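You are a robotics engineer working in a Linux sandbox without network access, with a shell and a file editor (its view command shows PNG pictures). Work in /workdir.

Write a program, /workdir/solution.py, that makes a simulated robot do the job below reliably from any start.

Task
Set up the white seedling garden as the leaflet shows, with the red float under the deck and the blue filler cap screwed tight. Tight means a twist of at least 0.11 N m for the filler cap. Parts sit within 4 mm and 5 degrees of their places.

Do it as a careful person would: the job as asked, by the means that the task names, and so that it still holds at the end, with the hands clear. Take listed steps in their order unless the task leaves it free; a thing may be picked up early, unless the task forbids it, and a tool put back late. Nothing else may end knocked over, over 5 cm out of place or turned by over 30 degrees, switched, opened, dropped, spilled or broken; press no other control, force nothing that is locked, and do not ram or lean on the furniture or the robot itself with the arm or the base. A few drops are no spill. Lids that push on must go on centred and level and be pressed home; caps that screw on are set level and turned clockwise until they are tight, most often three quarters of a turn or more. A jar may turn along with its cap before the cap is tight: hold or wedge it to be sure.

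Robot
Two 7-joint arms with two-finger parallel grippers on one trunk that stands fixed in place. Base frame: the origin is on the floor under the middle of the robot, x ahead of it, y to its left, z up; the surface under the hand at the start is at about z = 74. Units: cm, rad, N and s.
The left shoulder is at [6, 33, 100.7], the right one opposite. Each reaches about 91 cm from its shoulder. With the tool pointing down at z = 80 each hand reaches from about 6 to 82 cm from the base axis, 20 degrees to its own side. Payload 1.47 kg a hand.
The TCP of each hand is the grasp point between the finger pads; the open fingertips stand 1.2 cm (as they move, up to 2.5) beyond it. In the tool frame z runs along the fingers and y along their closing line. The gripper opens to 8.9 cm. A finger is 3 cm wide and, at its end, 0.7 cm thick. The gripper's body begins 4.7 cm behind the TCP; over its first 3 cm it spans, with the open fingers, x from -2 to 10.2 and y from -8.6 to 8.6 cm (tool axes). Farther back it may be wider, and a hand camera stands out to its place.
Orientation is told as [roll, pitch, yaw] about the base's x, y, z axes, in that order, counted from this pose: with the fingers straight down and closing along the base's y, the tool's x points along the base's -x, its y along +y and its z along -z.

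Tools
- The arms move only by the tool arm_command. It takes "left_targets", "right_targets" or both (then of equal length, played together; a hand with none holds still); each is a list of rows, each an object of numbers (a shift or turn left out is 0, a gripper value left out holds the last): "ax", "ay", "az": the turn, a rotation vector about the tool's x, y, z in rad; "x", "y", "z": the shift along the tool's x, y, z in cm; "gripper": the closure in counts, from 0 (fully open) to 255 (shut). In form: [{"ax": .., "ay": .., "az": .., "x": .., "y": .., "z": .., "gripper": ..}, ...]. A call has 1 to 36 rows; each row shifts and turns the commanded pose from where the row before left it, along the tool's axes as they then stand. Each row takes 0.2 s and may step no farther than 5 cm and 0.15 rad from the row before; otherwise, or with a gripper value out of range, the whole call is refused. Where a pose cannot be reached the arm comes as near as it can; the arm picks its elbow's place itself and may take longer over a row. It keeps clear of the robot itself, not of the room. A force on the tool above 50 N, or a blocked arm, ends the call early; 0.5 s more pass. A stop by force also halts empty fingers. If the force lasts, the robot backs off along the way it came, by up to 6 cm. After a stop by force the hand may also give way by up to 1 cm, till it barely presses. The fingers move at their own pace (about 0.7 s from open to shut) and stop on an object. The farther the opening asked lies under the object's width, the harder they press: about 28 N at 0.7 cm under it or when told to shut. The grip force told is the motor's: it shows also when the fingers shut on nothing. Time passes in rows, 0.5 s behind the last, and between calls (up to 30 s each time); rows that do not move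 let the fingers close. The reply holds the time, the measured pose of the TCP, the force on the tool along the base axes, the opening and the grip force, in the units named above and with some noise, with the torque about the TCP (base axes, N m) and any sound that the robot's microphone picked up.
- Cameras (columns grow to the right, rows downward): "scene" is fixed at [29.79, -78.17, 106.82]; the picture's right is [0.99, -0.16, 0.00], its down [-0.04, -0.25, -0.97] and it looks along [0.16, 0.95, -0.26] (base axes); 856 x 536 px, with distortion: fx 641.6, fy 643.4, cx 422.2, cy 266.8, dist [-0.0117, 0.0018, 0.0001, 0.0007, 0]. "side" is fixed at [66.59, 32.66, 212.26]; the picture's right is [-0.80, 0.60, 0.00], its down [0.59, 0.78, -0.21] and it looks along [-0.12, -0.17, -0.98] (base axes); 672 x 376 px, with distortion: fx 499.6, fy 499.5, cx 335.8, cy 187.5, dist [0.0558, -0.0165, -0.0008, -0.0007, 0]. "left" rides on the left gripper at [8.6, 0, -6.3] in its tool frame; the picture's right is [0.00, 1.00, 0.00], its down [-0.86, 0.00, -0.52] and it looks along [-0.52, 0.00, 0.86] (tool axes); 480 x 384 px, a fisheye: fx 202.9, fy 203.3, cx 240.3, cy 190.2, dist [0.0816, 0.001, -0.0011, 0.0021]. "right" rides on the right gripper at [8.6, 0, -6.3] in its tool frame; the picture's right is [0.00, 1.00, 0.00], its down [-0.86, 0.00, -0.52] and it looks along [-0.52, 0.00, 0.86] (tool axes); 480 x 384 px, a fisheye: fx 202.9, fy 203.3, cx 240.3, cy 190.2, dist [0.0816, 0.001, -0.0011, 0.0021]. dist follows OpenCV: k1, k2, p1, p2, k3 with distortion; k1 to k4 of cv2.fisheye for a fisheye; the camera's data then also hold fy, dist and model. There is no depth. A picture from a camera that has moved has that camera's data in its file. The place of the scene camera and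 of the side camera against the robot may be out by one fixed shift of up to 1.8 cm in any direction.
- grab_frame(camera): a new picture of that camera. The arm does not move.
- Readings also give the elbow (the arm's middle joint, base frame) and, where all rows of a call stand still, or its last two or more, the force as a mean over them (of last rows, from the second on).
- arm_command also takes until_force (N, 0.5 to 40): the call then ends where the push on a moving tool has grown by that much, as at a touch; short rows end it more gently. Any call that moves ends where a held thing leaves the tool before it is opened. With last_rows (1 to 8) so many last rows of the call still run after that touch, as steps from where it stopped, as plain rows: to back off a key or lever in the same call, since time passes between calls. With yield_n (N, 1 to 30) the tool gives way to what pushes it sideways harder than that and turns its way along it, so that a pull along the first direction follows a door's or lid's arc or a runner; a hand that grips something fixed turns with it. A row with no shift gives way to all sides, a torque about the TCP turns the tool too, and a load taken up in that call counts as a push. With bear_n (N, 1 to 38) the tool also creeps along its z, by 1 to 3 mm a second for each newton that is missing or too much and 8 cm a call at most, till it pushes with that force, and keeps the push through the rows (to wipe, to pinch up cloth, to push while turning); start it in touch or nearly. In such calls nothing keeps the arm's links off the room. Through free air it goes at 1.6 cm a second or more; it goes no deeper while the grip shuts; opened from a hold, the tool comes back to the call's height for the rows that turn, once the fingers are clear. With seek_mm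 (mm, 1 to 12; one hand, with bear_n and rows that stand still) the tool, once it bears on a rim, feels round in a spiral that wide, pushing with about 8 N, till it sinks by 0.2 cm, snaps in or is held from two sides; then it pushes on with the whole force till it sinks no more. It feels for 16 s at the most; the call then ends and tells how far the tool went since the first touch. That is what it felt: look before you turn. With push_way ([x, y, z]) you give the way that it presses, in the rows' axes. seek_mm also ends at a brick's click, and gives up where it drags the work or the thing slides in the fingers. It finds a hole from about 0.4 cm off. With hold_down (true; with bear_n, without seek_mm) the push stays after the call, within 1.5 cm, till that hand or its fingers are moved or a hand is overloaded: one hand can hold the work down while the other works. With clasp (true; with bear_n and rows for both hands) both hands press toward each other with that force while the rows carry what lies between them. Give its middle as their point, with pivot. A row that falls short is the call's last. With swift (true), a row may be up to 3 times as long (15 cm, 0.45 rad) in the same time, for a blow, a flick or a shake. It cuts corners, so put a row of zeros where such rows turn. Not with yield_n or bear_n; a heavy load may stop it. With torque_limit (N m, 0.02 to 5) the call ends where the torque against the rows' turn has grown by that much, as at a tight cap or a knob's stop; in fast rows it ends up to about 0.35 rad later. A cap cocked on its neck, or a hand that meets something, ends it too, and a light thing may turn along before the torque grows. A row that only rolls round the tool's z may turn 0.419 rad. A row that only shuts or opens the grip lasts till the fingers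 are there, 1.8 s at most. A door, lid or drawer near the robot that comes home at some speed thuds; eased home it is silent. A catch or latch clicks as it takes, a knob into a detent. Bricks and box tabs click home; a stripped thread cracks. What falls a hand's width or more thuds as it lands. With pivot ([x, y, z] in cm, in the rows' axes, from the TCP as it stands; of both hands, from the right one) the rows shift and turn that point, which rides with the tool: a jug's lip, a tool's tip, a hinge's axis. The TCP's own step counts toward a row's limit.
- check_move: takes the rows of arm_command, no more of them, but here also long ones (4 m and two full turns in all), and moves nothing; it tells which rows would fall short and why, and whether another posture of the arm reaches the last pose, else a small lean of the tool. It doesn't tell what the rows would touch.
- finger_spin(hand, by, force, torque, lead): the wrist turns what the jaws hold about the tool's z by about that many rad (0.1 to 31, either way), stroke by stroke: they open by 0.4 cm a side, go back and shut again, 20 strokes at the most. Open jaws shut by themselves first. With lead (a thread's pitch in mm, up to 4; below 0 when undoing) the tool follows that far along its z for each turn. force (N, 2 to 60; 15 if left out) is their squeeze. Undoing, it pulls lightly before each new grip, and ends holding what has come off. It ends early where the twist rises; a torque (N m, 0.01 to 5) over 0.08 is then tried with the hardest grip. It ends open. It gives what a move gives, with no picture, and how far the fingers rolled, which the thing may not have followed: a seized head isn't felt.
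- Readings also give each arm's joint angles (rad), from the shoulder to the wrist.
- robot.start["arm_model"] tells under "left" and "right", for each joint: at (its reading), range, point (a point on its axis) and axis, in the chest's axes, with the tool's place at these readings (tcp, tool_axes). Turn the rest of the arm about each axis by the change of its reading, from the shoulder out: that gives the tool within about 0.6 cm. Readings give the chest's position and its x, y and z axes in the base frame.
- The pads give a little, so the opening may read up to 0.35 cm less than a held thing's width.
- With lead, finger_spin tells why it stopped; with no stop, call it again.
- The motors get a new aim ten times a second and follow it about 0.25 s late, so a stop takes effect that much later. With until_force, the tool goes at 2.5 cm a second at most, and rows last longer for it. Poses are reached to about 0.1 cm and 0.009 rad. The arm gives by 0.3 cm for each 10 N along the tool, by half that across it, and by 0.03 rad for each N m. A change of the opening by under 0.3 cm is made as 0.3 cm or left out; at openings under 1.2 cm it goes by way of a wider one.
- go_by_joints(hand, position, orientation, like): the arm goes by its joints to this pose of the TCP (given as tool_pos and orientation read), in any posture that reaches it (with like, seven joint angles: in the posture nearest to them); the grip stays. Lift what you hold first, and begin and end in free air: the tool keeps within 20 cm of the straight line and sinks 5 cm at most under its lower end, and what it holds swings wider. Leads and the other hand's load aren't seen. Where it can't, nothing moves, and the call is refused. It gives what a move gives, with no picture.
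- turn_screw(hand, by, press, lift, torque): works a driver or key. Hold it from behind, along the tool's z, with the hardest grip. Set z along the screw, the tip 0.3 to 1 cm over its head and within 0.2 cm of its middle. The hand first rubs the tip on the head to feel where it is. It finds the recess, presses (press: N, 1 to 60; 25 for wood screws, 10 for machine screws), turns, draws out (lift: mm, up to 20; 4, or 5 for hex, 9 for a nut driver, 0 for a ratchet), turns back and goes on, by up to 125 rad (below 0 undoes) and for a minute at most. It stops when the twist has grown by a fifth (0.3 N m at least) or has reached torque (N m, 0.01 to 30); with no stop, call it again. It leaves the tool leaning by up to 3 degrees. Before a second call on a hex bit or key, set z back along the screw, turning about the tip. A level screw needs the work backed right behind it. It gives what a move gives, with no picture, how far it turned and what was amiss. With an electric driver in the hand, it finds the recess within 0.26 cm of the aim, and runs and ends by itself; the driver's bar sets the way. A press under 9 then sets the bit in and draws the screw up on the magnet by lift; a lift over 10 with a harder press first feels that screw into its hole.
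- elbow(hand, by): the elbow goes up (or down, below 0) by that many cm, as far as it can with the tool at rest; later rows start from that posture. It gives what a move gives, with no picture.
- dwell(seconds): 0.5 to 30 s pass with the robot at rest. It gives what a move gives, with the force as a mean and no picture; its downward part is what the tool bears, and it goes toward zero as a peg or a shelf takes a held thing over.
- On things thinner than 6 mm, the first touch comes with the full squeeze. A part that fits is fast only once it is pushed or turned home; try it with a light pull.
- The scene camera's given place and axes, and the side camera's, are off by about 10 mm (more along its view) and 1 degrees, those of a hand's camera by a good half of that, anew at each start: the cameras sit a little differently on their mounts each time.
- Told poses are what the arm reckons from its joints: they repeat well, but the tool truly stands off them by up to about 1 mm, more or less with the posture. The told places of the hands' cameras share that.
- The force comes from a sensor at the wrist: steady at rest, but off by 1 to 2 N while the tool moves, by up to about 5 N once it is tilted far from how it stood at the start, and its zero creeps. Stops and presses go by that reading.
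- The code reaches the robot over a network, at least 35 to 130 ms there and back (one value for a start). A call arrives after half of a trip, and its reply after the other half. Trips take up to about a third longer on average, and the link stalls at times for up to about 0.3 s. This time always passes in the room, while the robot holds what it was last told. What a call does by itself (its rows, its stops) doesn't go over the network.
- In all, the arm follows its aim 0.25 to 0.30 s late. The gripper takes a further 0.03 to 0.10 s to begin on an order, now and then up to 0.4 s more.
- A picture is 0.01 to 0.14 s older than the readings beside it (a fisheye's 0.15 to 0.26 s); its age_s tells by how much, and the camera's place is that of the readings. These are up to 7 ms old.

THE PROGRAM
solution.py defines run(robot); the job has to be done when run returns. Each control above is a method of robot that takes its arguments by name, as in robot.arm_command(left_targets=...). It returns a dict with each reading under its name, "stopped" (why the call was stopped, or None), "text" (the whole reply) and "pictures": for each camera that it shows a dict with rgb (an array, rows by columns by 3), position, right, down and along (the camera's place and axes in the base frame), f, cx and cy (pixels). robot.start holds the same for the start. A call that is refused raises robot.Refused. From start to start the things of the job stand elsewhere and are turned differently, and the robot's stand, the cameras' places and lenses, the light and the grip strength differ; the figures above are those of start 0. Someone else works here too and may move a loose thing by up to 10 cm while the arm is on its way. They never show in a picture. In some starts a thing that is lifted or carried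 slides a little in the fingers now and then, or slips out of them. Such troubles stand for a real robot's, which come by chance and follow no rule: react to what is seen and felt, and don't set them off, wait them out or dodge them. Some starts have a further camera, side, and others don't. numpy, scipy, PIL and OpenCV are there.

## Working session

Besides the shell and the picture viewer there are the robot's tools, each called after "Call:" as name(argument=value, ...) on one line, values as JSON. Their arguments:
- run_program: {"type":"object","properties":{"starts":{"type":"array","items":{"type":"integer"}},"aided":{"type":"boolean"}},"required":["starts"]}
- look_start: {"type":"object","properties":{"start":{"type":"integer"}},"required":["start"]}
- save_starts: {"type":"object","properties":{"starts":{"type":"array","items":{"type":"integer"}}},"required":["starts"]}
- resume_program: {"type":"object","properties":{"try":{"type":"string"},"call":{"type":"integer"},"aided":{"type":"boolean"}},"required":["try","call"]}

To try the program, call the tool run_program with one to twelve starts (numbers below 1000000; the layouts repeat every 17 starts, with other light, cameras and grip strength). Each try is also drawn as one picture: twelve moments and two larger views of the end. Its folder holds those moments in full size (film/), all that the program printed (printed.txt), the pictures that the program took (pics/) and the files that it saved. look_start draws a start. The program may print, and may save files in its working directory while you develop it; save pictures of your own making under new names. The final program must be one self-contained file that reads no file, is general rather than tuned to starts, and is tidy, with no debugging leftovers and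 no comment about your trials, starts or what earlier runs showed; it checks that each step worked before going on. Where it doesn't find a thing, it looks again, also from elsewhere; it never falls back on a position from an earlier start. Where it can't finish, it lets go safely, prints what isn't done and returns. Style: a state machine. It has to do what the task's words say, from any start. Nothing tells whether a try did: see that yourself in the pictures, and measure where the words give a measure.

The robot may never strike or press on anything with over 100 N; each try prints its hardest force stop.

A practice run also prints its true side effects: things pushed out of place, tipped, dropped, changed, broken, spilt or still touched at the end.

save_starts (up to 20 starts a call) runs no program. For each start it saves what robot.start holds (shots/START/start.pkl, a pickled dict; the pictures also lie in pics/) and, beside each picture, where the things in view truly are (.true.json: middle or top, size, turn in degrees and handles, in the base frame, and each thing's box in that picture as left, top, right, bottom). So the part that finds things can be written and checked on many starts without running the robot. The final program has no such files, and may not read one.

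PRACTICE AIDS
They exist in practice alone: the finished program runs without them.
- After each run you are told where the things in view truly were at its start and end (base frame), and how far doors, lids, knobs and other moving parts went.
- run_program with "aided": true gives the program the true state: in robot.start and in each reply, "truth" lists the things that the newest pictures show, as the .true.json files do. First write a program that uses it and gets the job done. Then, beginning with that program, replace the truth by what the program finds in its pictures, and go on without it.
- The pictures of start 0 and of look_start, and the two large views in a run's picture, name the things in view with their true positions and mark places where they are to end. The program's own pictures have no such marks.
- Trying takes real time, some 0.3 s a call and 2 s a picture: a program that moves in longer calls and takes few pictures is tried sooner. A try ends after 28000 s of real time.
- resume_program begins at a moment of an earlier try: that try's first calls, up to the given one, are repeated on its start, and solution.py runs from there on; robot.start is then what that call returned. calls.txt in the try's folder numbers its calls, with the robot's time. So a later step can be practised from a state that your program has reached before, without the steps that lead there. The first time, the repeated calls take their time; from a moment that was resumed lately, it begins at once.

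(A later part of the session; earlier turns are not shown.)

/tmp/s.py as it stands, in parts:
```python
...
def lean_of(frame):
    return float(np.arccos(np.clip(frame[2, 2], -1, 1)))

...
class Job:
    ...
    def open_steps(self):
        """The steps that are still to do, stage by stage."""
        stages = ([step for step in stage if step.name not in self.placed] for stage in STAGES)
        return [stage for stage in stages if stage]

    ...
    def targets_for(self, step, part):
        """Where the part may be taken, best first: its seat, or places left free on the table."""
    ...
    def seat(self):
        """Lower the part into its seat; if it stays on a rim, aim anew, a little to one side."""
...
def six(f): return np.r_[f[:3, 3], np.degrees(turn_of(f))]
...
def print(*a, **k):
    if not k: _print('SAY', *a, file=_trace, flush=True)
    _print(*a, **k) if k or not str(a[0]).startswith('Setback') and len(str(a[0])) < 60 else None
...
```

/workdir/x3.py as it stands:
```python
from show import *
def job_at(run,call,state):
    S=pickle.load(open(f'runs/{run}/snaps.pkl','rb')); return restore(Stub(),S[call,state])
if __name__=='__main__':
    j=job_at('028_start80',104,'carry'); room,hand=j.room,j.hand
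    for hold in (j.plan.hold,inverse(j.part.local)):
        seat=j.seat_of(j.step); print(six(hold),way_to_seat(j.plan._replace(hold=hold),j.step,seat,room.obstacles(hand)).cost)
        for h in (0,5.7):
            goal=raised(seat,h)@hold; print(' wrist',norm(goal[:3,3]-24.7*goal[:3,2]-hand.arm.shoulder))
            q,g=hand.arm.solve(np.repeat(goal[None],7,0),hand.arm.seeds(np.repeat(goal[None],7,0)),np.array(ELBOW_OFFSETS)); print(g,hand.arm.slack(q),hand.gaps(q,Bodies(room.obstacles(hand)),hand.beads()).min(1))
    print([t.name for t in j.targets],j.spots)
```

Call:
run_program(starts=[125,126,127,128,129,130,131,132,133,134,135,136], aided=true)

```text
start 125: the program ran to its end; ended at 1017 s after 599 calls; force stops 0; side effects: none; picture: runs/034_start125/film.png
truly, at the start (base frame, cm): garden tank middle [73.3, 4.7, 77.5], turned -90.0 degrees; level float middle [45.2, -14.5, 78.1], turned -16.0 degrees; garden deck middle [50.7, 5.1, 75.1], turned -83.0 degrees; net cup middle [49.5, 33.4, 76.5], turned -163.0 degrees; seedling plug middle [52.9, 56.2, 76.6], turned -163.0 degrees; clear dome middle [65.2, 38.3, 76.3], turned -80.0 degrees; kale marker middle [59.3, -20.4, 77.5], turned -92.0 degrees; net cup middle [84.1, 43.3, 76.5], turned -158.0 degrees; seedling plug middle [73.4, 36.9, 76.6], turned -158.0 degrees; clear dome middle [53.3, 24.9, 76.3], turned 7.0 degrees; basil marker middle [64.3, -20.5, 77.5], turned -92.0 degrees; net cup middle [74.3, 27.4, 76.5], turned 96.0 degrees; seedling plug middle [64.8, 31.2, 76.6], turned -88.0 degrees; clear dome middle [54.6, 46.1, 76.3], turned 119.0 degrees; chard marker middle [54.3, -20.2, 77.5], turned -92.0 degrees; lamp post middle [71.0, -18.0, 83.5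], turned -92.0 degrees
truly, at the end (base frame, cm): garden tank middle [73.2, 4.7, 77.5], turned -91.0 degrees; level float middle [74.5, 17.0, 78.7], turned -61.0 degrees; garden deck middle [73.3, 4.7, 81.1], turned -91.0 degrees; net cup middle [74.4, 4.8, 79.2], turned -151.0 degrees; seedling plug middle [74.3, -2.1, 79.7], turned 31.0 degrees; clear dome middle [65.2, 38.3, 76.3], turned -80.0 degrees; kale marker middle [59.3, -20.4, 77.5], turned -92.0 degrees; net cup middle [74.4, -2.1, 79.2], turned 153.0 degrees; seedling plug middle [80.8, 9.5, 75.4], turned 6.0 degrees; clear dome middle [53.3, 24.9, 76.3], turned 7.0 degrees; basil marker middle [64.3, -20.5, 77.5], turned -92.0 degrees; net cup middle [74.5, 11.6, 79.2], turned 109.0 degrees; seedling plug middle [74.5, 4.7, 79.7], turned -56.0 degrees; clear dome middle [54.6, 46.1, 76.3], turned 119.0 degrees; chard marker middle [54.3, -20.2, 77.5], turned -92.0 degrees; lamp post middle [71.0, -18.0, 83.5], turned -92.0 degrees
The plug is nowhere to be seen.

start 126: the program ran to its end; ended at 1386 s after 629 calls; force stops 0; side effects: none; picture: runs/034_start126/film.png
truly, at the start (base frame, cm): garden tank middle [51.8, -9.8, 77.5], turned -86.0 degrees; level float middle [32.2, -36.8, 78.1], turned -26.0 degrees; garden deck middle [28.8, -13.9, 75.1], turned -89.0 degrees; net cup middle [23.2, 21.9, 76.5], turned -30.0 degrees; seedling plug middle [24.2, 7.1, 76.6], turned 22.0 degrees; clear dome middle [32.6, 12.7, 76.3], turned 173.0 degrees; kale marker middle [44.6, -37.8, 77.5], turned -84.0 degrees; net cup middle [47.0, 16.5, 76.5], turned -113.0 degrees; seedling plug middle [76.5, 18.6, 76.6], turned 75.0 degrees; clear dome middle [36.1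, 24.0, 76.3], turned 157.0 degrees; basil marker middle [49.6, -37.3, 77.5], turned -84.0 degrees; net cup middle [52.5, 27.4, 76.5], turned 123.0 degrees; seedling plug middle [67.9, 28.3, 76.6], turned 134.0 degrees; clear dome middle [57.6, 35.9, 76.3], turned 8.0 degrees; chard marker middle [39.7, -38.3, 77.5], turned -84.0 degrees; lamp post middle [55.9, -33.9, 83.5], turned -84.0 degrees
truly, at the end (base frame, cm): garden tank middle [36.4, -9.4, 77.5], turned -82.0 degrees; level float middle [32.3, -10.2, 75.5], turned -1.0 degrees; garden deck middle [23.7, -14.3, 75.1], turned -88.0 degrees; net cup middle [23.2, 21.9, 76.5], turned -30.0 degrees; seedling plug middle [23.3, 7.1, 76.7], turned -3.0 degrees; clear dome middle [32.6, 12.7, 76.3], turned 173.0 degrees; kale marker middle [44.6, -37.8, 77.5], turned -84.0 degrees; net cup middle [47.0, 16.5, 76.5], turned -113.0 degrees; seedling plug middle [76.5, 18.6, 76.6], turned 75.0 degrees; clear dome middle [36.1, 24.0, 76.3], turned 157.0 degrees; basil marker middle [49.6, -37.3, 77.5], turned -84.0 degrees; net cup middle [52.5, 27.4, 76.5], turned 123.0 degrees; seedling plug middle [67.9, 28.3, 76.6], turned 134.0 degrees; clear dome middle [57.6, 35.9, 76.3], turned 8.0 degrees; chard marker middle [39.7, -38.3, 77.5], turned -84.0 degrees; lamp post middle [55.9, -33.9, 83.5], turned -84.0 degrees

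start 127: the program ran to its end; ended at 1293 s after 874 calls; force stops 0; side effects: none; picture: runs/034_start127/film.png
truly, at the start (base frame, cm): garden tank middle [64.6, -6.9, 77.5], turned -91.0 degrees; level float middle [46.4, -31.0, 78.1], turned 65.0 degrees; garden deck middle [42.3, -5.5, 75.1], turned -90.0 degrees; net cup middle [46.4, 18.4, 76.5], turned 6.0 degrees; seedling plug middle [45.0, 25.2, 76.6], turned 8.0 degrees; clear dome middle [42.7, 36.8, 76.3], turned -149.0 degrees; kale marker middle [57.0, -34.5, 77.5], turned -89.0 degrees; net cup middle [62.3, 21.5, 76.5], turned -140.0 degrees; seedling plug middle [39.1, 26.4, 76.6], turned -36.0 degrees; clear dome middle [78.3, 28.5, 76.3], turned 18.0 degrees; basil marker middle [62.0, -34.4, 77.5], turned -89.0 degrees; net cup middle [51.5, 42.6, 76.5], turned -88.0 degrees; seedling plug middle [58.0, 34.1, 76.6], turned 71.0 degrees; clear dome middle [84.3, 37.8, 76.3], turned -96.0 degrees; chard marker middle [52.0, -34.5, 77.5], turned -89.0 degrees; lamp post middle [68.5, -31.5, 83.5], turned -89.0 degrees
truly, at the end (base frame, cm): garden tank middle [64.3, -6.7, 77.5], turned -93.0 degrees; level float middle [66.2, 5.4, 78.7], turned 134.0 degrees; garden deck middle [64.3, -6.7, 81.1], turned -93.0 degrees; net cup middle [65.5, -6.9, 79.2], turned 93.0 degrees; seedling plug middle [65.9, 0.2, 79.7], turned 13.0 degrees; clear dome middle [64.9, -13.5, 83.1], turned -117.0 degrees; kale marker middle [60.9, 0.3, 83.0], turned -93.0 degrees; net cup middle [65.9, 0.1, 79.2], turned -143.0 degrees; seedling plug middle [65.5, -6.9, 79.7], turned 26.0 degrees; clear dome middle [65.9, 0.1, 83.1], turned 31.0 degrees; basil marker middle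 [60.6, -6.5, 83.0], turned -93.0 degrees; net cup middle [65.0, -13.5, 79.2], turned 122.0 degrees; seedling plug middle [65.1, -13.4, 79.7], turned 160.0 degrees; clear dome middle [65.5, -6.9, 83.1], turned -149.0 degrees; chard marker middle [60.1, -13.2, 83.0], turned -93.0 degrees; lamp post middle [63.3, -23.0, 85.5], turned -78.0 degrees
The garden is set up.

start 128: the program ran to its end; ended at 1111 s after 757 calls; force stops 0; side effects: none; picture: runs/034_start128/film.png
truly, at the start (base frame, cm): garden tank middle [56.8, -7.6, 77.5], turned -93.0 degrees; level float middle [30.8, -29.3, 78.1], turned 46.0 degrees; garden deck middle [34.5, -10.0, 75.1], turned -90.0 degrees; net cup middle [28.7, 16.0, 76.5], turned -47.0 degrees; seedling plug middle [32.5, 23.6, 76.6], turned -145.0 degrees; clear dome middle [48.0, 22.5, 76.3], turned -111.0 degrees; kale marker middle [49.0, -37.8, 77.5], turned -90.0 degrees; net cup middle [45.5, 14.0, 76.5], turned -90.0 degrees; seedling plug middle [37.1, 14.1, 76.6], turned -168.0 degrees; clear dome middle [47.8, 39.3, 76.3], turned -32.0 degrees; basil marker middle [54.0, -37.8, 77.5], turned -90.0 degrees; net cup middle [73.6, 33.3, 76.5], turned -16.0 degrees; seedling plug middle [55.4, 36.3, 76.6], turned -73.0 degrees; clear dome middle [58.0, 17.2, 76.3], turned 90.0 degrees; chard marker middle [44.0, -37.7, 77.5], turned -90.0 degrees; lamp post middle [60.6, -35.1, 83.5], turned -90.0 degrees
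truly, at the end (base frame, cm): garden tank middle [56.8, -7.6, 77.5], turned -93.0 degrees; level float middle [58.6, 4.5, 78.7], turned 133.0 degrees; garden deck middle [56.8, -7.5, 81.1], turned -93.0 degrees; net cup middle [58.1, -7.5, 79.2], turned 25.0 degrees; seedling plug middle [58.1, -7.5, 79.7], turned -161.0 degrees; clear dome middle [58.0, -7.3, 83.1], turned -155.0 degrees; kale marker middle [53.4, -0.5, 83.0], turned -93.0 degrees; net cup middle [58.4, -0.8, 79.2], turned -93.0 degrees; seedling plug middle [58.5, -0.8, 79.7], turned -173.0 degrees; clear dome middle [57.5, -14.3, 83.1], turned 175.0 degrees; basil marker middle [53.0, -7.3, 83.0], turned -93.0 degrees; net cup middle [57.6, -14.4, 79.2], turned -153.0 degrees; seedling plug middle [57.7, -14.4, 79.7], turned 149.0 degrees; clear dome middle [58.4, -0.9, 83.1], turned 72.0 degrees; chard marker middle [52.7, -14.1, 83.0], turned -93.0 degrees; lamp post middle [57.8, -28.6, 82.5], turned -84.0 degrees
No hand has a way to take the post.
Not done: post at the cap's end, lamp bar

start 129: the program ran to its end; ended at 1332 s after 914 calls; force stops 0; side effects: none; picture: runs/034_start129/film.png
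truly, at the start (base frame, cm): garden tank middle [63.3, -11.2, 77.5], turned -84.0 degrees; level float middle [39.1, -40.2, 78.1], turned 135.0 degrees; garden deck middle [38.7, -7.1, 75.1], turned -89.0 degrees; net cup middle [35.3, 16.5, 76.5], turned 53.0 degrees; seedling plug middle [44.0, 14.4, 76.6], turned -88.0 degrees; clear dome middle [39.0, 36.0, 76.3], turned 127.0 degrees; kale marker middle [52.9, -38.5, 77.5], turned -80.0 degrees; net cup middle [49.1, 26.0, 76.5], turned -172.0 degrees; seedling plug middle [50.0, 33.7, 76.6], turned -68.0 degrees; clear dome middle [75.5, 34.4, 76.3], turned -46.0 degrees; basil marker middle [57.8, -37.6, 77.5], turned -80.0 degrees; net cup middle [58.0, 16.6, 76.5], turned 5.0 degrees; seedling plug middle [67.5, 21.0, 76.6], turned -15.0 degrees; clear dome middle [62.5, 28.3, 76.3], turned 39.0 degrees; chard marker middle [47.9, -39.4, 77.5], turned -80.0 degrees; lamp post middle [63.8, -33.8, 83.5], turned -80.0 degrees
truly, at the end (base frame, cm): garden tank middle [63.2, -11.3, 77.5], turned -85.0 degrees; level float middle [63.3, 0.9, 78.7], turned 9.0 degrees; garden deck middle [63.2, -11.2, 81.1], turned -85.0 degrees; net cup middle [64.4, -11.0, 79.2], turned -87.0 degrees; seedling plug middle [64.3, -11.0, 79.7], turned -179.0 degrees; clear dome middle [65.0, -17.9, 83.1], turned -1.0 degrees; kale marker middle [58.9, -4.8, 83.0], turned -84.0 degrees; net cup middle [65.0, -17.9, 79.2], turned 59.0 degrees; seedling plug middle [65.1, -17.9, 79.7], turned 172.0 degrees; clear dome middle [64.3, -11.1, 83.1], turned -103.0 degrees; basil marker middle [59.5, -11.6, 83.0], turned -84.0 degrees; net cup middle [63.8, -4.4, 79.2], turned -2.0 degrees; seedling plug middle [63.9, -4.4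, 79.7], turned -39.0 degrees; clear dome middle [63.8, -4.4, 83.1], turned -1.0 degrees; chard marker middle [60.1, -18.3, 83.0], turned -85.0 degrees; lamp post middle [64.7, -27.5, 85.5], turned -70.0 degrees
The garden is set up.

start 130: the program ran to its end; ended at 1348 s after 903 calls; force stops 0; side effects: none; picture: runs/034_start130/film.png
truly, at the start (base frame, cm): garden tank middle [68.5, 5.6, 77.5], turned -85.0 degrees; level float middle [47.8, -23.5, 78.1], turned -86.0 degrees; garden deck middle [44.0, 0.0, 75.1], turned 88.0 degrees; net cup middle [70.9, 29.6, 76.5], turned -70.0 degrees; seedling plug middle [65.7, 44.8, 76.6], turned 165.0 degrees; clear dome middle [51.2, 44.1, 76.3], turned 73.0 degrees; kale marker middle [58.6, -22.2, 77.5], turned -85.0 degrees; net cup middle [42.6, 28.0, 76.5], turned -80.0 degrees; seedling plug middle [44.4, 20.9, 76.6], turned -165.0 degrees; clear dome middle [41.3, 40.3, 76.3], turned 61.0 degrees; basil marker middle [63.6, -21.7, 77.5], turned -85.0 degrees; net cup middle [72.4, 52.9, 76.5], turned 92.0 degrees; seedling plug middle [52.6, 32.2, 76.6], turned 17.0 degrees; clear dome middle [57.6, 52.4, 76.3], turned 107.0 degrees; chard marker middle [53.6, -22.6, 77.5], turned -85.0 degrees; lamp post middle [69.9, -18.5, 83.5], turned -85.0 degrees
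truly, at the end (base frame, cm): garden tank middle [68.1, 5.4, 77.5], turned -84.0 degrees; level float middle [68.2, 17.6, 78.7], turned 146.0 degrees; garden deck middle [68.2, 5.4, 81.1], turned -84.0 degrees; net cup middle [68.7, 12.4, 79.2], turned -71.0 degrees; seedling plug middle [70.0, -1.3, 79.7], turned -128.0 degrees; clear dome middle [68.8, 12.4, 83.1], turned 50.0 degrees; kale marker middle [63.7, 11.8, 83.0], turned -84.0 degrees; net cup middle [69.5, 5.5, 79.2], turned -89.0 degrees; seedling plug middle [68.8, 12.5, 79.7], turned -148.0 degrees; clear dome middle [69.5, 5.5, 83.1], turned 95.0 degrees; basil marker middle [64.4, 5.0, 83.0], turned -84.0 degrees; net cup middle [70.0, -1.2, 79.2], turned 37.0 degrees; seedling plug middle [69.4, 5.5, 79.7], turned 35.0 degrees; clear dome middle [70.1, -1.1, 83.1], turned 104.0 degrees; chard marker middle [65.1, -1.8, 83.0], turned -84.0 degrees; lamp post middle [69.8, -10.8, 85.5], turned -84.0 degrees
The garden is set up.

start 131: the program ran to its end; ended at 292 s after 170 calls; force stops 0; side effects: none; picture: runs/034_start131/film.png
truly, at the start (base frame, cm): garden tank middle [70.8, -5.7, 77.5], turned -91.0 degrees; level float middle [45.0, -33.5, 78.1], turned -44.0 degrees; garden deck middle [47.2, -5.0, 75.1], turned -89.0 degrees; net cup middle [51.3, 21.4, 76.5], turned -20.0 degrees; seedling plug middle [53.7, 39.5, 76.6], turned 63.0 degrees; clear dome middle [56.0, 31.7, 76.3], turned 50.0 degrees; kale marker middle [57.5, -32.8, 77.5], turned -80.0 degrees; net cup middle [88.8, 27.6, 76.5], turned -84.0 degrees; seedling plug middle [82.2, 21.1, 76.6], turned -158.0 degrees; clear dome middle [62.9, 42.1, 76.3], turned -177.0 degrees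; basil marker middle [62.4, -31.9, 77.5], turned -80.0 degrees; net cup middle [69.2, 18.6, 76.5], turned 145.0 degrees; seedling plug middle [66.6, 28.4, 76.6], turned 19.0 degrees; clear dome middle [71.0, 40.9, 76.3], turned -152.0 degrees; chard marker middle [52.6, -33.7, 77.5], turned -80.0 degrees; lamp post middle [68.4, -28.1, 83.5], turned -80.0 degrees
truly, at the end (base frame, cm): garden tank middle [70.8, -5.7, 77.5], turned -91.0 degrees; level float middle [72.2, 6.5, 78.7], turned -90.0 degrees; garden deck middle [70.9, -5.8, 81.1], turned -91.0 degrees; net cup middle [51.3, 21.4, 76.5], turned -20.0 degrees; seedling plug middle [53.7, 39.5, 76.6], turned 63.0 degrees; clear dome middle [56.0, 31.7, 76.3], turned 50.0 degrees; kale marker middle [57.5, -32.8, 77.5], turned -80.0 degrees; net cup middle [88.8, 27.6, 76.5], turned -84.0 degrees; seedling plug middle [82.2, 21.1, 76.6], turned -158.0 degrees; clear dome middle [62.9, 42.1, 76.3], turned -177.0 degrees; basil marker middle [62.4, -31.9, 77.5], turned -80.0 degrees; net cup middle [69.2, 18.6, 76.5], turned 145.0 degrees; seedling plug middle [66.6, 28.4, 76.6], turned 19.0 degrees; clear dome middle [71.0, 40.9, 76.3], turned -152.0 degrees; chard marker middle [52.6, -33.7, 77.5], turned -80.0 degrees; lamp post middle [68.4, -28.1, 83.5], turned -80.0 degrees
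No hand has a way to take the cap.

start 132: the program ran to its end; ended at 772 s after 403 calls; force stops 0; side effects: none; picture: runs/034_start132/film.png
truly, at the start (base frame, cm): garden tank middle [72.6, 2.5, 77.5], turned -85.0 degrees; level float middle [53.5, -24.4, 78.1], turned -87.0 degrees; garden deck middle [48.3, 3.7, 75.1], turned -88.0 degrees; net cup middle [47.2, 26.6, 76.5], turned -141.0 degrees; seedling plug middle [66.0, 41.0, 76.6], turned 90.0 degrees; clear dome middle [73.6, 41.0, 76.3], turned 150.0 degrees; kale marker middle [63.7, -23.1, 77.5], turned -93.0 degrees; net cup middle [46.6, 40.2, 76.5], turned 103.0 degrees; seedling plug middle [72.4, 33.1, 76.6], turned 74.0 degrees; clear dome middle [61.9, 32.3, 76.3], turned 98.0 degrees; basil marker middle [68.7, -23.4, 77.5], turned -93.0 degrees; net cup middle [71.1, 55.2, 76.5], turned 172.0 degrees; seedling plug middle [44.4, 49.4, 76.6], turned -149.0 degrees; clear dome middle [81.6, 42.7, 76.3], turned 95.0 degrees; chard marker middle [58.7, -22.9, 77.5], turned -93.0 degrees; lamp post middle [75.4, -21.1, 83.5], turned -93.0 degrees
truly, at the end (base frame, cm): garden tank middle [72.6, 2.5, 77.5], turned -85.0 degrees; level float middle [72.8, 14.7, 78.7], turned -142.0 degrees; garden deck middle [72.6, 2.5, 81.1], turned -85.0 degrees; net cup middle [47.2, 26.6, 76.5], turned -141.0 degrees; seedling plug middle [66.0, 41.0, 76.6], turned 90.0 degrees; clear dome middle [73.6, 41.0, 76.3], turned 150.0 degrees; kale marker middle [63.7, -23.1, 77.5], turned -93.0 degrees; net cup middle [46.6, 40.2, 76.5], turned 103.0 degrees; seedling plug middle [72.4, 33.1, 76.6], turned 74.0 degrees; clear dome middle [61.9, 32.3, 76.3], turned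 98.0 degrees; basil marker middle [68.7, -23.4, 77.5], turned -93.0 degrees; net cup middle [71.1, 55.2, 76.5], turned 172.0 degrees; seedling plug middle [44.4, 49.4, 76.6], turned -149.0 degrees; clear dome middle [81.6, 42.7, 76.3], turned 95.0 degrees; chard marker middle [58.7, -22.9, 77.5], turned -93.0 degrees; lamp post middle [75.4, -21.1, 83.5], turned -93.0 degrees

start 133: the program ran to its end; ended at 532 s after 308 calls; force stops 0; side effects: none; picture: runs/034_start133/film.png
truly, at the start (base frame, cm): garden tank middle [67.0, -8.3, 77.5], turned -96.0 degrees; level float middle [49.6, -39.1, 78.1], turned -54.0 degrees; garden deck middle [43.4, -3.2, 75.1], turned -87.0 degrees; net cup middle [42.4, 19.5, 76.5], turned 170.0 degrees; seedling plug middle [88.9, 15.9, 76.6], turned -39.0 degrees; clear dome middle [50.6, 37.8, 76.3], turned -143.0 degrees; kale marker middle [59.8, -36.3, 77.5], turned -95.0 degrees; net cup middle [55.6, 27.1, 76.5], turned 86.0 degrees; seedling plug middle [47.0, 28.2, 76.6], turned 122.0 degrees; clear dome middle [60.5, 37.7, 76.3], turned 93.0 degrees; basil marker middle [64.7, -36.7, 77.5], turned -95.0 degrees; net cup middle [76.1, 15.9, 76.5], turned -85.0 degrees; seedling plug middle [55.4, 17.2, 76.6], turned -25.0 degrees; clear dome middle [79.9, 29.5, 76.3], turned 152.0 degrees; chard marker middle [54.8, -35.9, 77.5], turned -95.0 degrees; lamp post middle [71.5, -34.5, 83.5], turned -95.0 degrees
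truly, at the end (base frame, cm): garden tank middle [67.0, -8.3, 77.5], turned -96.0 degrees; level float middle [46.6, -42.0, 74.8], turned -53.0 degrees; garden deck middle [43.4, -3.2, 75.1], turned -87.0 degrees; net cup middle [42.4, 19.5, 76.5], turned 170.0 degrees; seedling plug middle [88.9, 15.9, 76.6], turned -39.0 degrees; clear dome middle [50.6, 37.8, 76.3], turned -143.0 degrees; kale marker middle [59.8, -36.3, 77.5], turned -95.0 degrees; net cup middle [55.6, 27.1, 76.5], turned 86.0 degrees; seedling plug middle [47.0, 28.2, 76.6], turned 122.0 degrees; clear dome middle [60.5, 37.7, 76.3], turned 93.0 degrees; basil marker middle [64.7, -36.7, 77.5], turned -95.0 degrees; net cup middle [76.1, 15.9, 76.5], turned -85.0 degrees; seedling plug middle [55.4, 17.2, 76.6], turned -25.0 degrees; clear dome middle [79.9, 29.5, 76.3], turned 152.0 degrees; chard marker middle [54.8, -35.9, 77.5], turned -95.0 degrees; lamp post middle [71.5, -34.5, 83.5], turned -95.0 degrees

start 134: the program ran to its end; ended at 1393 s after 1076 calls; force stops 0; side effects: none; picture: runs/034_start134/film.png
truly, at the start (base frame, cm): garden tank middle [68.0, -7.9, 77.5], turned -87.0 degrees; level float middle [81.9, -31.0, 78.1], turned 82.0 degrees; garden deck middle [43.3, -13.3, 75.1], turned -90.0 degrees; net cup middle [69.3, 16.5, 76.5], turned 159.0 degrees; seedling plug middle [62.7, 34.3, 76.6], turned 91.0 degrees; clear dome middle [47.7, 23.5, 76.3], turned -73.0 degrees; kale marker middle [57.2, -32.5, 77.5], turned -90.0 degrees; net cup middle [57.6, 22.9, 76.5], turned -21.0 degrees; seedling plug middle [45.5, 35.1, 76.6], turned 1.0 degrees; clear dome middle [69.1, 27.4, 76.3], turned -146.0 degrees; basil marker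 middle [62.2, -32.4, 77.5], turned -90.0 degrees; net cup middle [39.8, 26.1, 76.5], turned 99.0 degrees; seedling plug middle [82.6, 36.1, 76.6], turned 90.0 degrees; clear dome middle [43.3, 44.5, 76.3], turned -72.0 degrees; chard marker middle [52.2, -32.5, 77.5], turned -90.0 degrees; lamp post middle [68.8, -29.7, 83.5], turned -90.0 degrees
truly, at the end (base frame, cm): garden tank middle [68.0, -7.9, 77.5], turned -88.0 degrees; level float middle [68.6, 4.4, 78.7], turned 84.0 degrees; garden deck middle [68.0, -7.9, 81.1], turned -88.0 degrees; net cup middle [69.0, -1.1, 79.2], turned 163.0 degrees; seedling plug middle [69.0, -1.0, 79.7], turned 60.0 degrees; clear dome middle [69.0, -7.9, 83.1], turned 124.0 degrees; kale marker middle [64.0, -1.2, 83.0], turned -88.0 degrees; net cup middle [69.2, -7.9, 79.2], turned 68.0 degrees; seedling plug middle [69.6, -14.6, 79.7], turned 2.0 degrees; clear dome middle [69.1, -1.1, 83.1], turned -175.0 degrees; basil marker middle [64.3, -8.0, 83.0], turned -87.0 degrees; net cup middle [69.6, -14.7, 79.2], turned -52.0 degrees; seedling plug middle [69.1, -7.8, 79.7], turned 45.0 degrees; clear dome middle [69.5, -14.7, 83.1], turned 96.0 degrees; chard marker middle [64.5, -14.8, 83.0], turned -87.0 degrees; lamp post middle [68.7, -24.1, 85.5], turned -87.0 degrees
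The garden is set up.

start 135: the program ran to its end; ended at 1205 s after 828 calls; force stops 0; side effects: none; picture: runs/034_start135/film.png
truly, at the start (base frame, cm): garden tank middle [62.6, -12.4, 77.5], turned -96.0 degrees; level float middle [43.3, -28.2, 78.1], turned 149.0 degrees; garden deck middle [38.5, -8.7, 75.1], turned -88.0 degrees; net cup middle [40.7, 17.3, 76.5], turned -168.0 degrees; seedling plug middle [34.2, 29.5, 76.6], turned 6.0 degrees; clear dome middle [42.0, 28.7, 76.3], turned 117.0 degrees; kale marker middle [53.4, -37.8, 77.5], turned -97.0 degrees; net cup middle [42.8, 37.6, 76.5], turned -105.0 degrees; seedling plug middle [73.4, 35.1, 76.6], turned 114.0 degrees; clear dome middle [68.7, 23.4, 76.3], turned 68.0 degrees; basil marker middle [58.4, -38.5, 77.5], turned -97.0 degrees; net cup middle [57.8, 26.1, 76.5], turned -43.0 degrees; seedling plug middle [60.7, 17.0, 76.6], turned -172.0 degrees; clear dome middle [53.1, 12.6, 76.3], turned -7.0 degrees; chard marker middle [48.4, -37.2, 77.5], turned -97.0 degrees; lamp post middle [65.3, -36.6, 83.5], turned -97.0 degrees
truly, at the end (base frame, cm): garden tank middle [62.6, -12.4, 77.5], turned -96.0 degrees; level float middle [65.1, -0.6, 78.7], turned -157.0 degrees; garden deck middle [62.6, -12.4, 81.1], turned -96.0 degrees; net cup middle [64.6, -5.7, 79.2], turned 85.0 degrees; seedling plug middle [63.2, -19.3, 79.7], turned 85.0 degrees; clear dome middle [63.1, -19.2, 83.1], turned -5.0 degrees; kale marker middle [59.6, -5.3, 83.0], turned -96.0 degrees; net cup middle [63.1, -19.2, 79.2], turned 145.0 degrees; seedling plug middle [64.0, -12.5, 79.7], turned 76.0 degrees; clear dome middle [63.9, -12.4, 83.1], turned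 -12.0 degrees; basil marker middle [58.8, -12.1, 83.0], turned -96.0 degrees; net cup middle [63.9, -12.5, 79.2], turned 148.0 degrees; seedling plug middle [64.7, -5.7, 79.7], turned 165.0 degrees; clear dome middle [64.5, -5.7, 83.1], turned -28.0 degrees; chard marker middle [54.4, -28.0, 74.1], turned 50.0 degrees; lamp post middle [65.2, -36.6, 83.5], turned -97.0 degrees
The yellow marker is nowhere to be seen.

start 136: the program ran to its end; ended at 712 s after 414 calls; force stops 0; side effects: none; picture: runs/034_start136/film.png
truly, at the start (base frame, cm): garden tank middle [57.1, -2.5, 77.5], turned 82.0 degrees; level float middle [35.6, -22.7, 78.1], turned -84.0 degrees; garden deck middle [33.3, -1.2, 75.1], turned -85.0 degrees; net cup middle [55.5, 36.4, 76.5], turned -81.0 degrees; seedling plug middle [31.8, 20.7, 76.6], turned -78.0 degrees; clear dome middle [39.5, 22.6, 76.3], turned 67.0 degrees; kale marker middle [47.8, -28.1, 77.5], turned -93.0 degrees; net cup middle [49.4, 26.0, 76.5], turned 179.0 degrees; seedling plug middle [62.0, 40.7, 76.6], turned 84.0 degrees; clear dome middle [62.8, 34.4, 76.3], turned 95.0 degrees; basil marker middle [52.8, -28.4, 77.5], turned -93.0 degrees; net cup middle [57.2, 26.1, 76.5], turned -52.0 degrees; seedling plug middle [71.7, 27.9, 76.6], turned 22.0 degrees; clear dome middle [59.0, 48.3, 76.3], turned 87.0 degrees; chard marker middle [42.9, -27.9, 77.5], turned -93.0 degrees; lamp post middle [59.6, -26.0, 83.5], turned -93.0 degrees
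truly, at the end (base frame, cm): garden tank middle [57.1, -2.5, 77.5], turned 82.0 degrees; level float middle [54.2, -14.4, 78.7], turned -138.0 degrees; garden deck middle [57.1, -2.4, 81.1], turned 81.0 degrees; net cup middle [55.0, -9.0, 79.2], turned -115.0 degrees; seedling plug middle [31.8, 20.7, 76.6], turned -78.0 degrees; clear dome middle [39.5, 22.6, 76.3], turned 67.0 degrees; kale marker middle [47.8, -28.1, 77.5], turned -93.0 degrees; net cup middle [57.0, 4.5, 79.2], turned -101.0 degrees; seedling plug middle [62.0, 40.7, 76.6], turned 84.0 degrees; clear dome middle [62.8, 34.4, 76.3], turned 95.0 degrees; basil marker middle [52.8, -28.4, 77.5], turned -93.0 degrees; net cup middle [57.5, 26.0, 76.5], turned -53.0 degrees; seedling plug middle [71.7, 27.9, 76.6], turned 22.0 degrees; clear dome middle [59.0, 48.3, 76.3], turned 87.0 degrees; chard marker middle [42.9, -27.9, 77.5], turned -93.0 degrees; lamp post middle [59.6, -26.0, 83.5], turned -93.0 degrees
No hand has a way to take the net cup.
```

```bash
cd /workdir
grep -l "leant\|hardest" runs/034_*/trace.txt; for n in 125 126 128 131 132 133 135 136; do echo "== $n"; awk '/^  pic/{p=$2} /^\[/{c=$1 $2} /HOOK drop|SAY|PIN|ASIDE|DRAW$/{print c, "p" p, $0}' runs/034_start$n/trace.txt | sed 's/  */ /g; s/SAY Setback://' | cut -c1-125 | head -24; done
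```

```text
== 125
[144]CARRY p36 HOOK drop filler cap at [ 65.74 -13.66 93.99]
[144]CARRY p36  the right arm was stopped, or lost its load, on its way
[152]SEARCH p42 PIN cap True [ 62.64 -10.96 74.89] lean 0.00 
[399]CARRY p79 HOOK drop plug in the middle at [74.4 6.42 88.29]
[399]CARRY p79  the left arm was stopped, or lost its load, on its way
[407]SEARCH p85 PIN plug True [74.37 6.48 85.39] lean 0.01 e [-0. -0. -0.1]
[444]AIM p89  the plug met something over its seat
[473]APPROACH p97  the plug isn't where it was
[477]SEARCH p103 PIN plug False [74.03 0.37 81.95] lean 1.49 e [-0.4 -3.2 2.2]
[477]SEARCH p109 PIN plug False [73.43 4.85 81.81] lean 3.14 e [-1.1 0.2 3.3]
[477]SEARCH p115 PIN plug False [65.43 2.46 75.55] lean 1.49 
[477]SEARCH p128 PIN plug False [65.8 -2.15 74.4 ] lean 1.46 
[477]SEARCH p131 PIN plug False [65.98 -0.55 74.19] lean 1.47 
[477]SEARCH p136 PIN plug False [71.46 -1.86 81.95] lean 1.49 
[477]SEARCH p136 SAY The plug is nowhere to be seen.
[598]FINISH p136 SAY Not done: plug at the float's end, dome at the float's end, dome in the middle, dome at the cap's end, g
== 126
[60]CARRY p18 HOOK drop float at [51.12 -0.22 88.27]
[60]CARRY p18  the right arm was stopped, or lost its load, on its way
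[69]SEARCH p24 PIN float True [ 48.39 -10.18 75.41] lean 1.71 e [ 0.1 0. -0.1]
[92]APPROACH p24 [92] APPROACH t=156 float [47.65 -6.2 ] right cost 0.9 tilt 1.71 ASIDE DRAW
[102]APPROACH p26 [102] APPROACH t=209 float [32.36 -6.17] right cost 5.5 tilt 1.11 ASIDE
[106]GRASP p27  the hand met something on its way to the float
[109]SEARCH p33 PIN float False [ 51.28 -48.71 74.86] lean 1.71 
[109]SEARCH p36 PIN float False [ 51.62 -48.62 74.86] lean 1.71 
[109]SEARCH p39 PIN deck True [ 23.75 -14.28 74.75] lean 0.00 e [0.1 0. 0. ]
[109]SEARCH p42 PIN lamp bar True [ 28.63 -11.2 75.8 ] lean 0.00 
[109]SEARCH p48 PIN float False [ 32.45 -10.34 75.41] lean 1.71 e [-0.2 -0. -0.1]
[109]SEARCH p53 PIN float False [ 32.66 -10.35 75.75] lean 1.57 e [ 0.1 -0.1 0.2]
[109]SEARCH p56 PIN float False [ 52.82 -49.32 75.75] lean 1.57 
[109]SEARCH p62 PIN float False [ 32.56 -10.29 75.41] lean 1.71 e [-0. -0. -0.1]
[109]SEARCH p68 PIN float True [ 32.32 -10.65 74.86] lean 1.71 e [-0.3 -0.4 -0.6]
[247]APPROACH p68 [247] APPROACH t=539 float [32.15 -6.61] left cost 0.1 tilt 1.71 ASIDE DRAW
[251]DRAW p70  the float isn't where it was
[258]SEARCH p76 PIN float False [ 50.28 -48.41 75.2 ] lean 1.57 
[258]SEARCH p79 PIN float False [ 50.03 -48.5 74.86] lean 1.71 
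[258]SEARCH p85 PIN float False [ 32.44 -10.33 75.41] lean 1.71 e [-0.1 -0. -0.1]
[258]SEARCH p90 PIN float False [30.92 -6.77 73.03] lean 2.67 
[258]SEARCH p96 PIN float False [ 32.54 -10.31 75.41] lean 1.71 e [ 0. -0. -0.1]
[258]SEARCH p102 PIN float True [ 32.29 -10.66 74.86] lean 1.71 e [-0.2 -0.4 -0.6]
[374]APPROACH p102 [374] APPROACH t=822 float [32.14 -6.62] left cost 0.1 tilt 1.71 ASIDE DRAW
== 128
[65]CARRY p18 HOOK drop float at [ 38.98 -19.56 87.53]
[65]CARRY p18  the right arm was stopped, or lost its load, on its way
[71]SEARCH p24 PIN float True [ 39.01 -19.5 78.64] lean 0.00 e [ 0. -0. 0.]
[174]GRASP p44  the cap isn't where it was
[179]SEARCH p50 PIN cap True [ 34.96 -33.52 74.89] lean 0.00 
[734]CARRY p147 HOOK drop post at the cap's end at [ 57.84 -28.94 92.49]
[734]CARRY p147  the right arm was stopped, or lost its load, on its way
[740]SEARCH p152 PIN post True [63.07 -9.13 74.68] lean 1.57 
[756]CHOOSE p152 SAY No hand has a way to take the post.
[756]FINISH p152 SAY Not done: post at the cap's end, lamp bar
== 131
[143]CARRY p36 HOOK drop filler cap at [ 74.03 -23.58 85.43]
[143]CARRY p36  the right arm was stopped, or lost its load, on its way
[150]SEARCH p41 PIN cap True [ 73.98 -23.59 74.89] lean 0.00 
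[168]CHOOSE p41 SAY No hand has a way to take the cap.
[168]FINISH p41 SAY Not done: filler cap, net cup at the float's end, net cup in the middle, net cup at the cap's end, plug a
== 132
[144]CARRY p36 HOOK drop filler cap at [ 71.1 -12.36 85.9 ]
[144]CARRY p36  the right arm was stopped, or lost its load, on its way
[153]SEARCH p42 PIN cap True [ 71.4 -11.93 81.69] lean 2.96 
[172]APPROACH p42 [172] APPROACH t=271 cap [ 71.3 -11.8] right cost 15.1 tilt 1.96 ASIDE
[198]SEARCH p51 PIN cap True [48.59 4.86 75.76] lean 1.57 
[218]APPROACH p51 [218] APPROACH t=371 cap [48.11 5.6 ] right cost 5.4 tilt 0.57 ASIDE
[240]SEARCH p60 PIN cap True [48.33 2.9 75.76] lean 1.57 
[260]APPROACH p60 [260] APPROACH t=463 cap [48.07 3.75] left cost 4.6 tilt 0.97 ASIDE
[281]SEARCH p69 PIN cap True [48.71 2.84 75.76] lean 1.57 
[301]APPROACH p69 [301] APPROACH t=556 cap [48.46 3.69] left cost 4.4 tilt 0.97 ASIDE
[321]SEARCH p78 PIN cap True [48.67 2.78 75.76] lean 1.57 
[341]APPROACH p78 [341] APPROACH t=642 cap [48.41 3.62] left cost 4.4 tilt 0.97 ASIDE
[361]SEARCH p87 PIN cap True [48.58 2.93 75.76] lean 1.57 
[381]APPROACH p87 [381] APPROACH t=723 cap [48.33 3.78] left cost 4.4 tilt 0.97 ASIDE
[401]FINISH p90 SAY Not done: filler cap, net cup at the float's end, net cup in the middle, net cup at the cap's end, plug a
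== 133
[60]CARRY p18 HOOK drop float at [ 54.8 -28.25 87.42]
[60]CARRY p18  the right arm was stopped, or lost its load, on its way
[66]SEARCH p24 PIN float True [ 48.7 -31.89 74.86] lean 1.71 e [-0.1 0.1 -0. ]
[85]APPROACH p24 [85] APPROACH t=142 float [ 51.69 -29.16] right cost 5.1 tilt 1.11 ASIDE
[106]SEARCH p33 PIN float True [ 46.55 -41.93 74.86] lean 1.71 e [-0.1 0.1 0.1]
[126]APPROACH p33 [126] APPROACH t=211 float [ 49.48 -39.13] right cost 5.0 tilt 1.11 ASIDE
[146]SEARCH p42 PIN float True [ 46.58 -41.83 74.86] lean 1.71 e [-0.1 0.2 0.1]
[166]APPROACH p42 [166] APPROACH t=280 float [ 49.49 -39.02] right cost 5.0 tilt 1.11 ASIDE
[186]SEARCH p51 PIN float True [ 46.54 -41.98 74.86] lean 1.71 e [-0.1 0.1 0.1]
[206]APPROACH p51 [206] APPROACH t=353 float [ 49.44 -39.16] right cost 5.0 tilt 1.11 ASIDE
[226]SEARCH p60 PIN float True [ 46.56 -41.94 74.86] lean 1.71 e [-0. 0.1 0.1]
[246]APPROACH p60 [246] APPROACH t=426 float [ 49.47 -39.12] right cost 5.0 tilt 1.11 ASIDE
[266]SEARCH p69 PIN float True [ 46.52 -41.96 74.86] lean 1.71 e [-0.1 0.1 0.1]
[286]APPROACH p69 [286] APPROACH t=496 float [ 49.4 -39.12] right cost 5.0 tilt 1.11 ASIDE
[306]FINISH p72 SAY Not done: float, deck, filler cap, net cup at the float's end, net cup in the middle, net cup at the cap'
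== 135
[674]CARRY p121 HOOK drop yellow marker at [ 51.37 -31.6 86.73]
[674]CARRY p121  the right arm was stopped, or lost its load, on its way
[679]SEARCH p127 PIN yellow marker False [ 41.16 -47.62 75.08] lean 1.54 
[679]SEARCH p130 PIN yellow marker False [ 41.15 -47.6 75.06] lean 1.56 
[679]SEARCH p136 PIN yellow marker False [ 48.1 -36.85 74.14] lean 1.57 
[679]SEARCH p139 PIN yellow marker False [ 41.14 -47.55 75.15] lean 1.55 
[679]SEARCH p144 PIN yellow marker False [ 54.22 -27.78 74.63] lean 1.68 e [-0.2 0.2 0.5]
[679]SEARCH p151 PIN yellow marker False [ 41.15 -47.65 75.08] lean 1.59 
[679]SEARCH p157 PIN yellow marker False [ 41.16 -47.95 75.15] lean 1.57 
[679]SEARCH p163 PIN yellow marker False [ 54.55 -27.94 74.14] lean 1.57 e [0.1 0.1 0. ]
[679]SEARCH p166 SAY The yellow marker is nowhere to be seen.
[827]FINISH p166 SAY Not done: yellow marker, post at the float's end, post at the cap's end, lamp bar
== 136
[253]CARRY p50 HOOK drop net cup in the middle at [52.25 13.76 86.6 ]
[253]CARRY p50  the left arm was stopped, or lost its load, on its way
[259]SEARCH p56 PIN net cup True [56.05 -2.19 78.64] lean 0.04 
[282]GRASP p58  the hand met something on its way to the net cup
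[288]SEARCH p64 PIN net cup True [57.28 26.16 77.08] lean 0.00 e [-0. 0.1 0. ]
[314]GRASP p66  the hand met something on its way to the net cup
[320]SEARCH p72 PIN net cup True [51.89 27.01 76.24] lean 1.31 e [ 0.1 0. -0. ]
[341]APPROACH p72 [341] APPROACH t=544 net cup [54.42 25.45] left cost 4.2 tilt 0.71 ASIDE
[366]SEARCH p81 PIN net cup True [33.12 -1.07 77.08] lean 0.00 e [0. 0. 0.]
[413]CHOOSE p87 SAY No hand has a way to take the net cup.
[413]FINISH p87 SAY Not done: net cup in the middle, plug at the float's end, plug in the middle, plug at the cap's end, dome
```

```bash
cd /workdir && cat > tt.sh <<'E'
#!/bin/bash
# tt.sh RUN_startN from to [width] : trace between two calls
awk -v a=$2 -v b=$3 '/^\[/{c=substr($1,2)+0} c>=a&&c<b' runs/$1/trace.txt | grep -v "^  go\|^  arm  .*g 0\.[0-9] el" | sed 's/  */ /g; s/ T \[[^]]*\]//; s/ el [-0-9.]*//; s/ m\[[^]]*\]//; s/stopped in row/STOP/; s/until_force/uf/' | cut -c1-${4:-120}
E
chmod +x tt.sh; ./tt.sh 034_start133 85 127; echo; ./tt.sh 034_start132 218 260
```

```text
[85] CHOOSE t=142
[85] APPROACH t=142 float [ 51.69 -29.16] right cost 5.1 tilt 1.11 ASIDE
 pic 25
 fit float 0.89 101 d [0.06 0.05 0. 0. 0. 0.25] e [-0. 0.1 -0. ]
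[89] GRASP t=153
 arm {'uf': 4.0} [46.69,-33.7,80.66] F [0.3,-0.2,-0.2] w 2.55 g 0.1 2.2s 
 pic 26
 fit float 0.85 186 d [ 0.02 0.04 0. 0. -0. 0.02] e [-0. 0.2 -0. ]
 arm {'uf': 4.0} [46.69,-33.7,77.08] F [-0.1,-0.4,0.2] w 2.55 g 0.1 2.1s 
 pic 27
 fit float 0.82 256 d [ 0.01 0.02 0. -0. 0. -0.03] e [-0. 0.2 -0. ]
 arm [46.74,-33.62,77.12] F [-0.1,-0.3,0.4] w 0.64 g 24.4 1.2s 
 arm [46.71,-33.67,86.08] F [0.2,-0.2,0.1] w 0.64 g 24.6 1.4s 
[99] CARRY t=164
[101] PUT_DOWN t=166
 arm [44.99,-43.6,80.92] F [-0.2,-0.4,0.3] w 0.64 g 24.1 1.0s 
 arm {'uf': 4.0} [45.0,-43.64,77.07] F [0.1,0.0,0.9] w 0.64 g 24.3 3.6s STOP 14d): the force on the tool changed by as m
 arm [45.0,-43.65,77.07] F [0.0,0.1,0.8] w 0.64 g 24.2 0.8s 
[106] CHOOSE t=174
[106] SEARCH t=174
 pic 28
 pic 29
 pic 30
 find float lean 1.6 z 75 0.55[ 49.5 -39.2] 0.32[ 43.5 -44.3]
 find float lean 1.7 z 75 0.70[ 49.5 -39.2] 0.35[ 44.1 -45. ]
 best float 0.86 296 d [-0.87 0.06 0.32 1.19 9.45 0. ] lean 1.74 e [-0.1 -0. -0.2]
 pic 31
 pic 32
 pic 33
 best float 0.86 595 d [ -0.06 -0.01 -0.09 0.49 -0.63 -69.66] lean 1.72 e [-0. 0.1 -0. ]
 best float 0.84 574 d [ -0.03 0.01 0.09 -50.48 -47.28 -10.23] lean 1.71 e [-0.1 0.1 0.1]
 PIN float True [ 46.55 -41.93 74.86] lean 1.71 e [-0.1 0.1 0.1]
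[126] CHOOSE t=211
[126] APPROACH t=211 float [ 49.48 -39.13] right cost 5.0 tilt 1.11 ASIDE
 pic 34
 fit float 0.82 93 d [ 0.02 -0. 0. -0. 0. 0.09] e [-0. 0.1 0.1]

[218] CHOOSE t=371
[218] APPROACH t=371 cap [48.11 5.6 ] right cost 5.4 tilt 0.57 ASIDE
 pic 52
 fit cap 0.90 46 d [ 0. -0.02 0. 0. -0. -0.01]
[223] GRASP t=408
 arm {'uf': 4.0} [49.29,3.71,80.68] F [0.0,0.1,0.8] w 5.24 g 0.0 2.2s 
 pic 53
 fit cap 0.92 91 d [ 0.02 0. 0. -0. -0. -0.02]
 arm {'uf': 4.0} [49.34,3.71,77.16] F [0.2,0.3,0.4] w 5.24 g 0.1 2.2s 
 pic 54
 fit cap 0.92 135 d [ 0.02 0.01 0. -0. 0. -0.05]
 arm [49.32,3.7,77.13] F [-0.1,0.3,0.6] w 3.54 g 27.9 1.2s 
 arm [49.3,3.67,86.1] F [0.0,0.2,0.4] w 3.54 g 27.8 1.6s 
[233] CARRY t=419
[235] PUT_DOWN t=422
 arm [48.98,1.55,80.24] F [-0.1,0.5,0.5] w 3.54 g 27.9 1.0s 
 arm {'uf': 4.0} [49.02,1.52,77.05] F [0.1,0.0,1.0] w 3.54 g 27.7 3.3s STOP 14d): the force on the tool changed by as mu
 arm [49.01,1.53,77.05] F [0.0,0.3,0.9] w 3.54 g 28.0 0.8s 
[240] CHOOSE t=429
[240] SEARCH t=429
 pic 55
 pic 56
 pic 57
 find cap lean 0.0 z 74 0.41[48.1 3.5] 0.32[ 85.7 -52.4]
 find cap lean 1.6 z 76 0.80[48.1 3.7] 0.75[48.6 2. ]
 find cap lean 3.1 z 76 0.35[48.1 3.5]
 find cap lean 1.6 z 82 0.20[78.5 -9.8]
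 best cap 0.91 170 d [-0.05 -0.26 -0.15 -1.25 -1. 0. ] lean 1.56
 pic 58
 pic 59
 pic 60
 best cap 0.82 370 d [ -0.01 -0.01 1.76 87.89 156.19 0.53] lean 1.60
 best cap 0.90 335 d [ 0. 0. 0.02 -148.37 -45.78 87.09] lean 1.57
 PIN cap True [48.33 2.9 75.76] lean 1.57 
```

```bash
cd /workdir && cat > z4.py <<'P'
from x3 import *
j=job_at(sys.argv[1],int(sys.argv[2]),'approach'); room=j.room; part=j.part
print('step',six(j.step.seat),[ (t.base,t.seat[:3,3].round(),round(lean_of(t.seat),2)) for t in j.targets], 'spots',[s[:2,3] for s in j.spots])
print('all',[ (t.base,t.seat[:3,3].round(),round(lean_of(t.seat),2)) for t in j.targets_for(j.open_steps()[0][0],part)])
P
python3 z4.py 034_start133 126; python3 z4.py 034_start132 260
```

```text
step [  49.63  -38.99   75.2   110.39   29.6  -110.39] [(None, array([ 50., -39.,  75.]), 1.57)] spots [array([ 49.63, -38.99])]
all [(None, array([ 50., -39.,  75.]), 1.57)]
step [ 48.34   3.66  75.76  68.06  70.06 -68.06] [(None, array([48.,  4., 76.]), 1.57), (None, array([ 47., -28.,  76.]), 1.57)] spots [array([48.34,  3.66]), array([ 53.68, -24.47]), array([ 46.62, -27.95])]
all [(None, array([48.,  4., 74.]), 0.0), (None, array([ 47., -28.,  74.]), 0.0), (None, array([48.,  4., 76.]), 1.57), (None, array([ 47., -28.,  76.]), 1.57)]
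```

```bash
cd /workdir && cat t9.py | head -30; python3 t9.py 5 034_136:56:cup 034_136:58:- 034_136:87:- 034_125:85:plug 034_125:89:- 034_125:97:- 034_128:151:- 034_131:41:- 034_135:144:- 2>&1 | tail -3
```

```text
"""t9.py half run_start:pic:name[:n] ... zoomed overlays from several runs (name '-' = whole picture; half may be given per item as :hN)"""
from show import *
ims=[]; C={}; labels=[]
for a in sys.argv[2:]:
    run,i,name,*o=a.split(':'); run=run.replace('_','_start'); half=next((float(x[1:]) for x in o if x[0]=='h'),float(sys.argv[1]))
    if run not in C: C[run]=load(run)
    L,S,room=C[run]; v=at(L,room,int(i)); labels.append(a[4:])
    if name=='-': ims.append(cv2.resize(whole(v,room,'n' not in o)[:,72:648],(400,400),interpolation=cv2.INTER_AREA)); continue
    t=min([t for t in room.things if t.name.startswith(name)],key=lambda t:norm(t.frame[:3,3]-v.hand.frame[:3,3])); P=carry(t.frame,np.vstack([e.points for e in t.kind.edges]).mean(0))
    ims.append(overlay(v,[t],P,half,400,room.scenery(t.group()),1.2,'n' not in o))
lib.grid(ims,min(4,len(ims)),'v/a.png',labels)
  File "/workdir/t9.py", line 9, in <module>
    t=min([t for t in room.things if t.name.startswith(name)],key=lambda t:norm(t.frame[:3,3]-v.hand.frame[:3,3])); P=carry(t.frame,np.vstack([e.points for e in t.kind.edges]).mean(0))
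ValueError: min() iterable argument is empty
```

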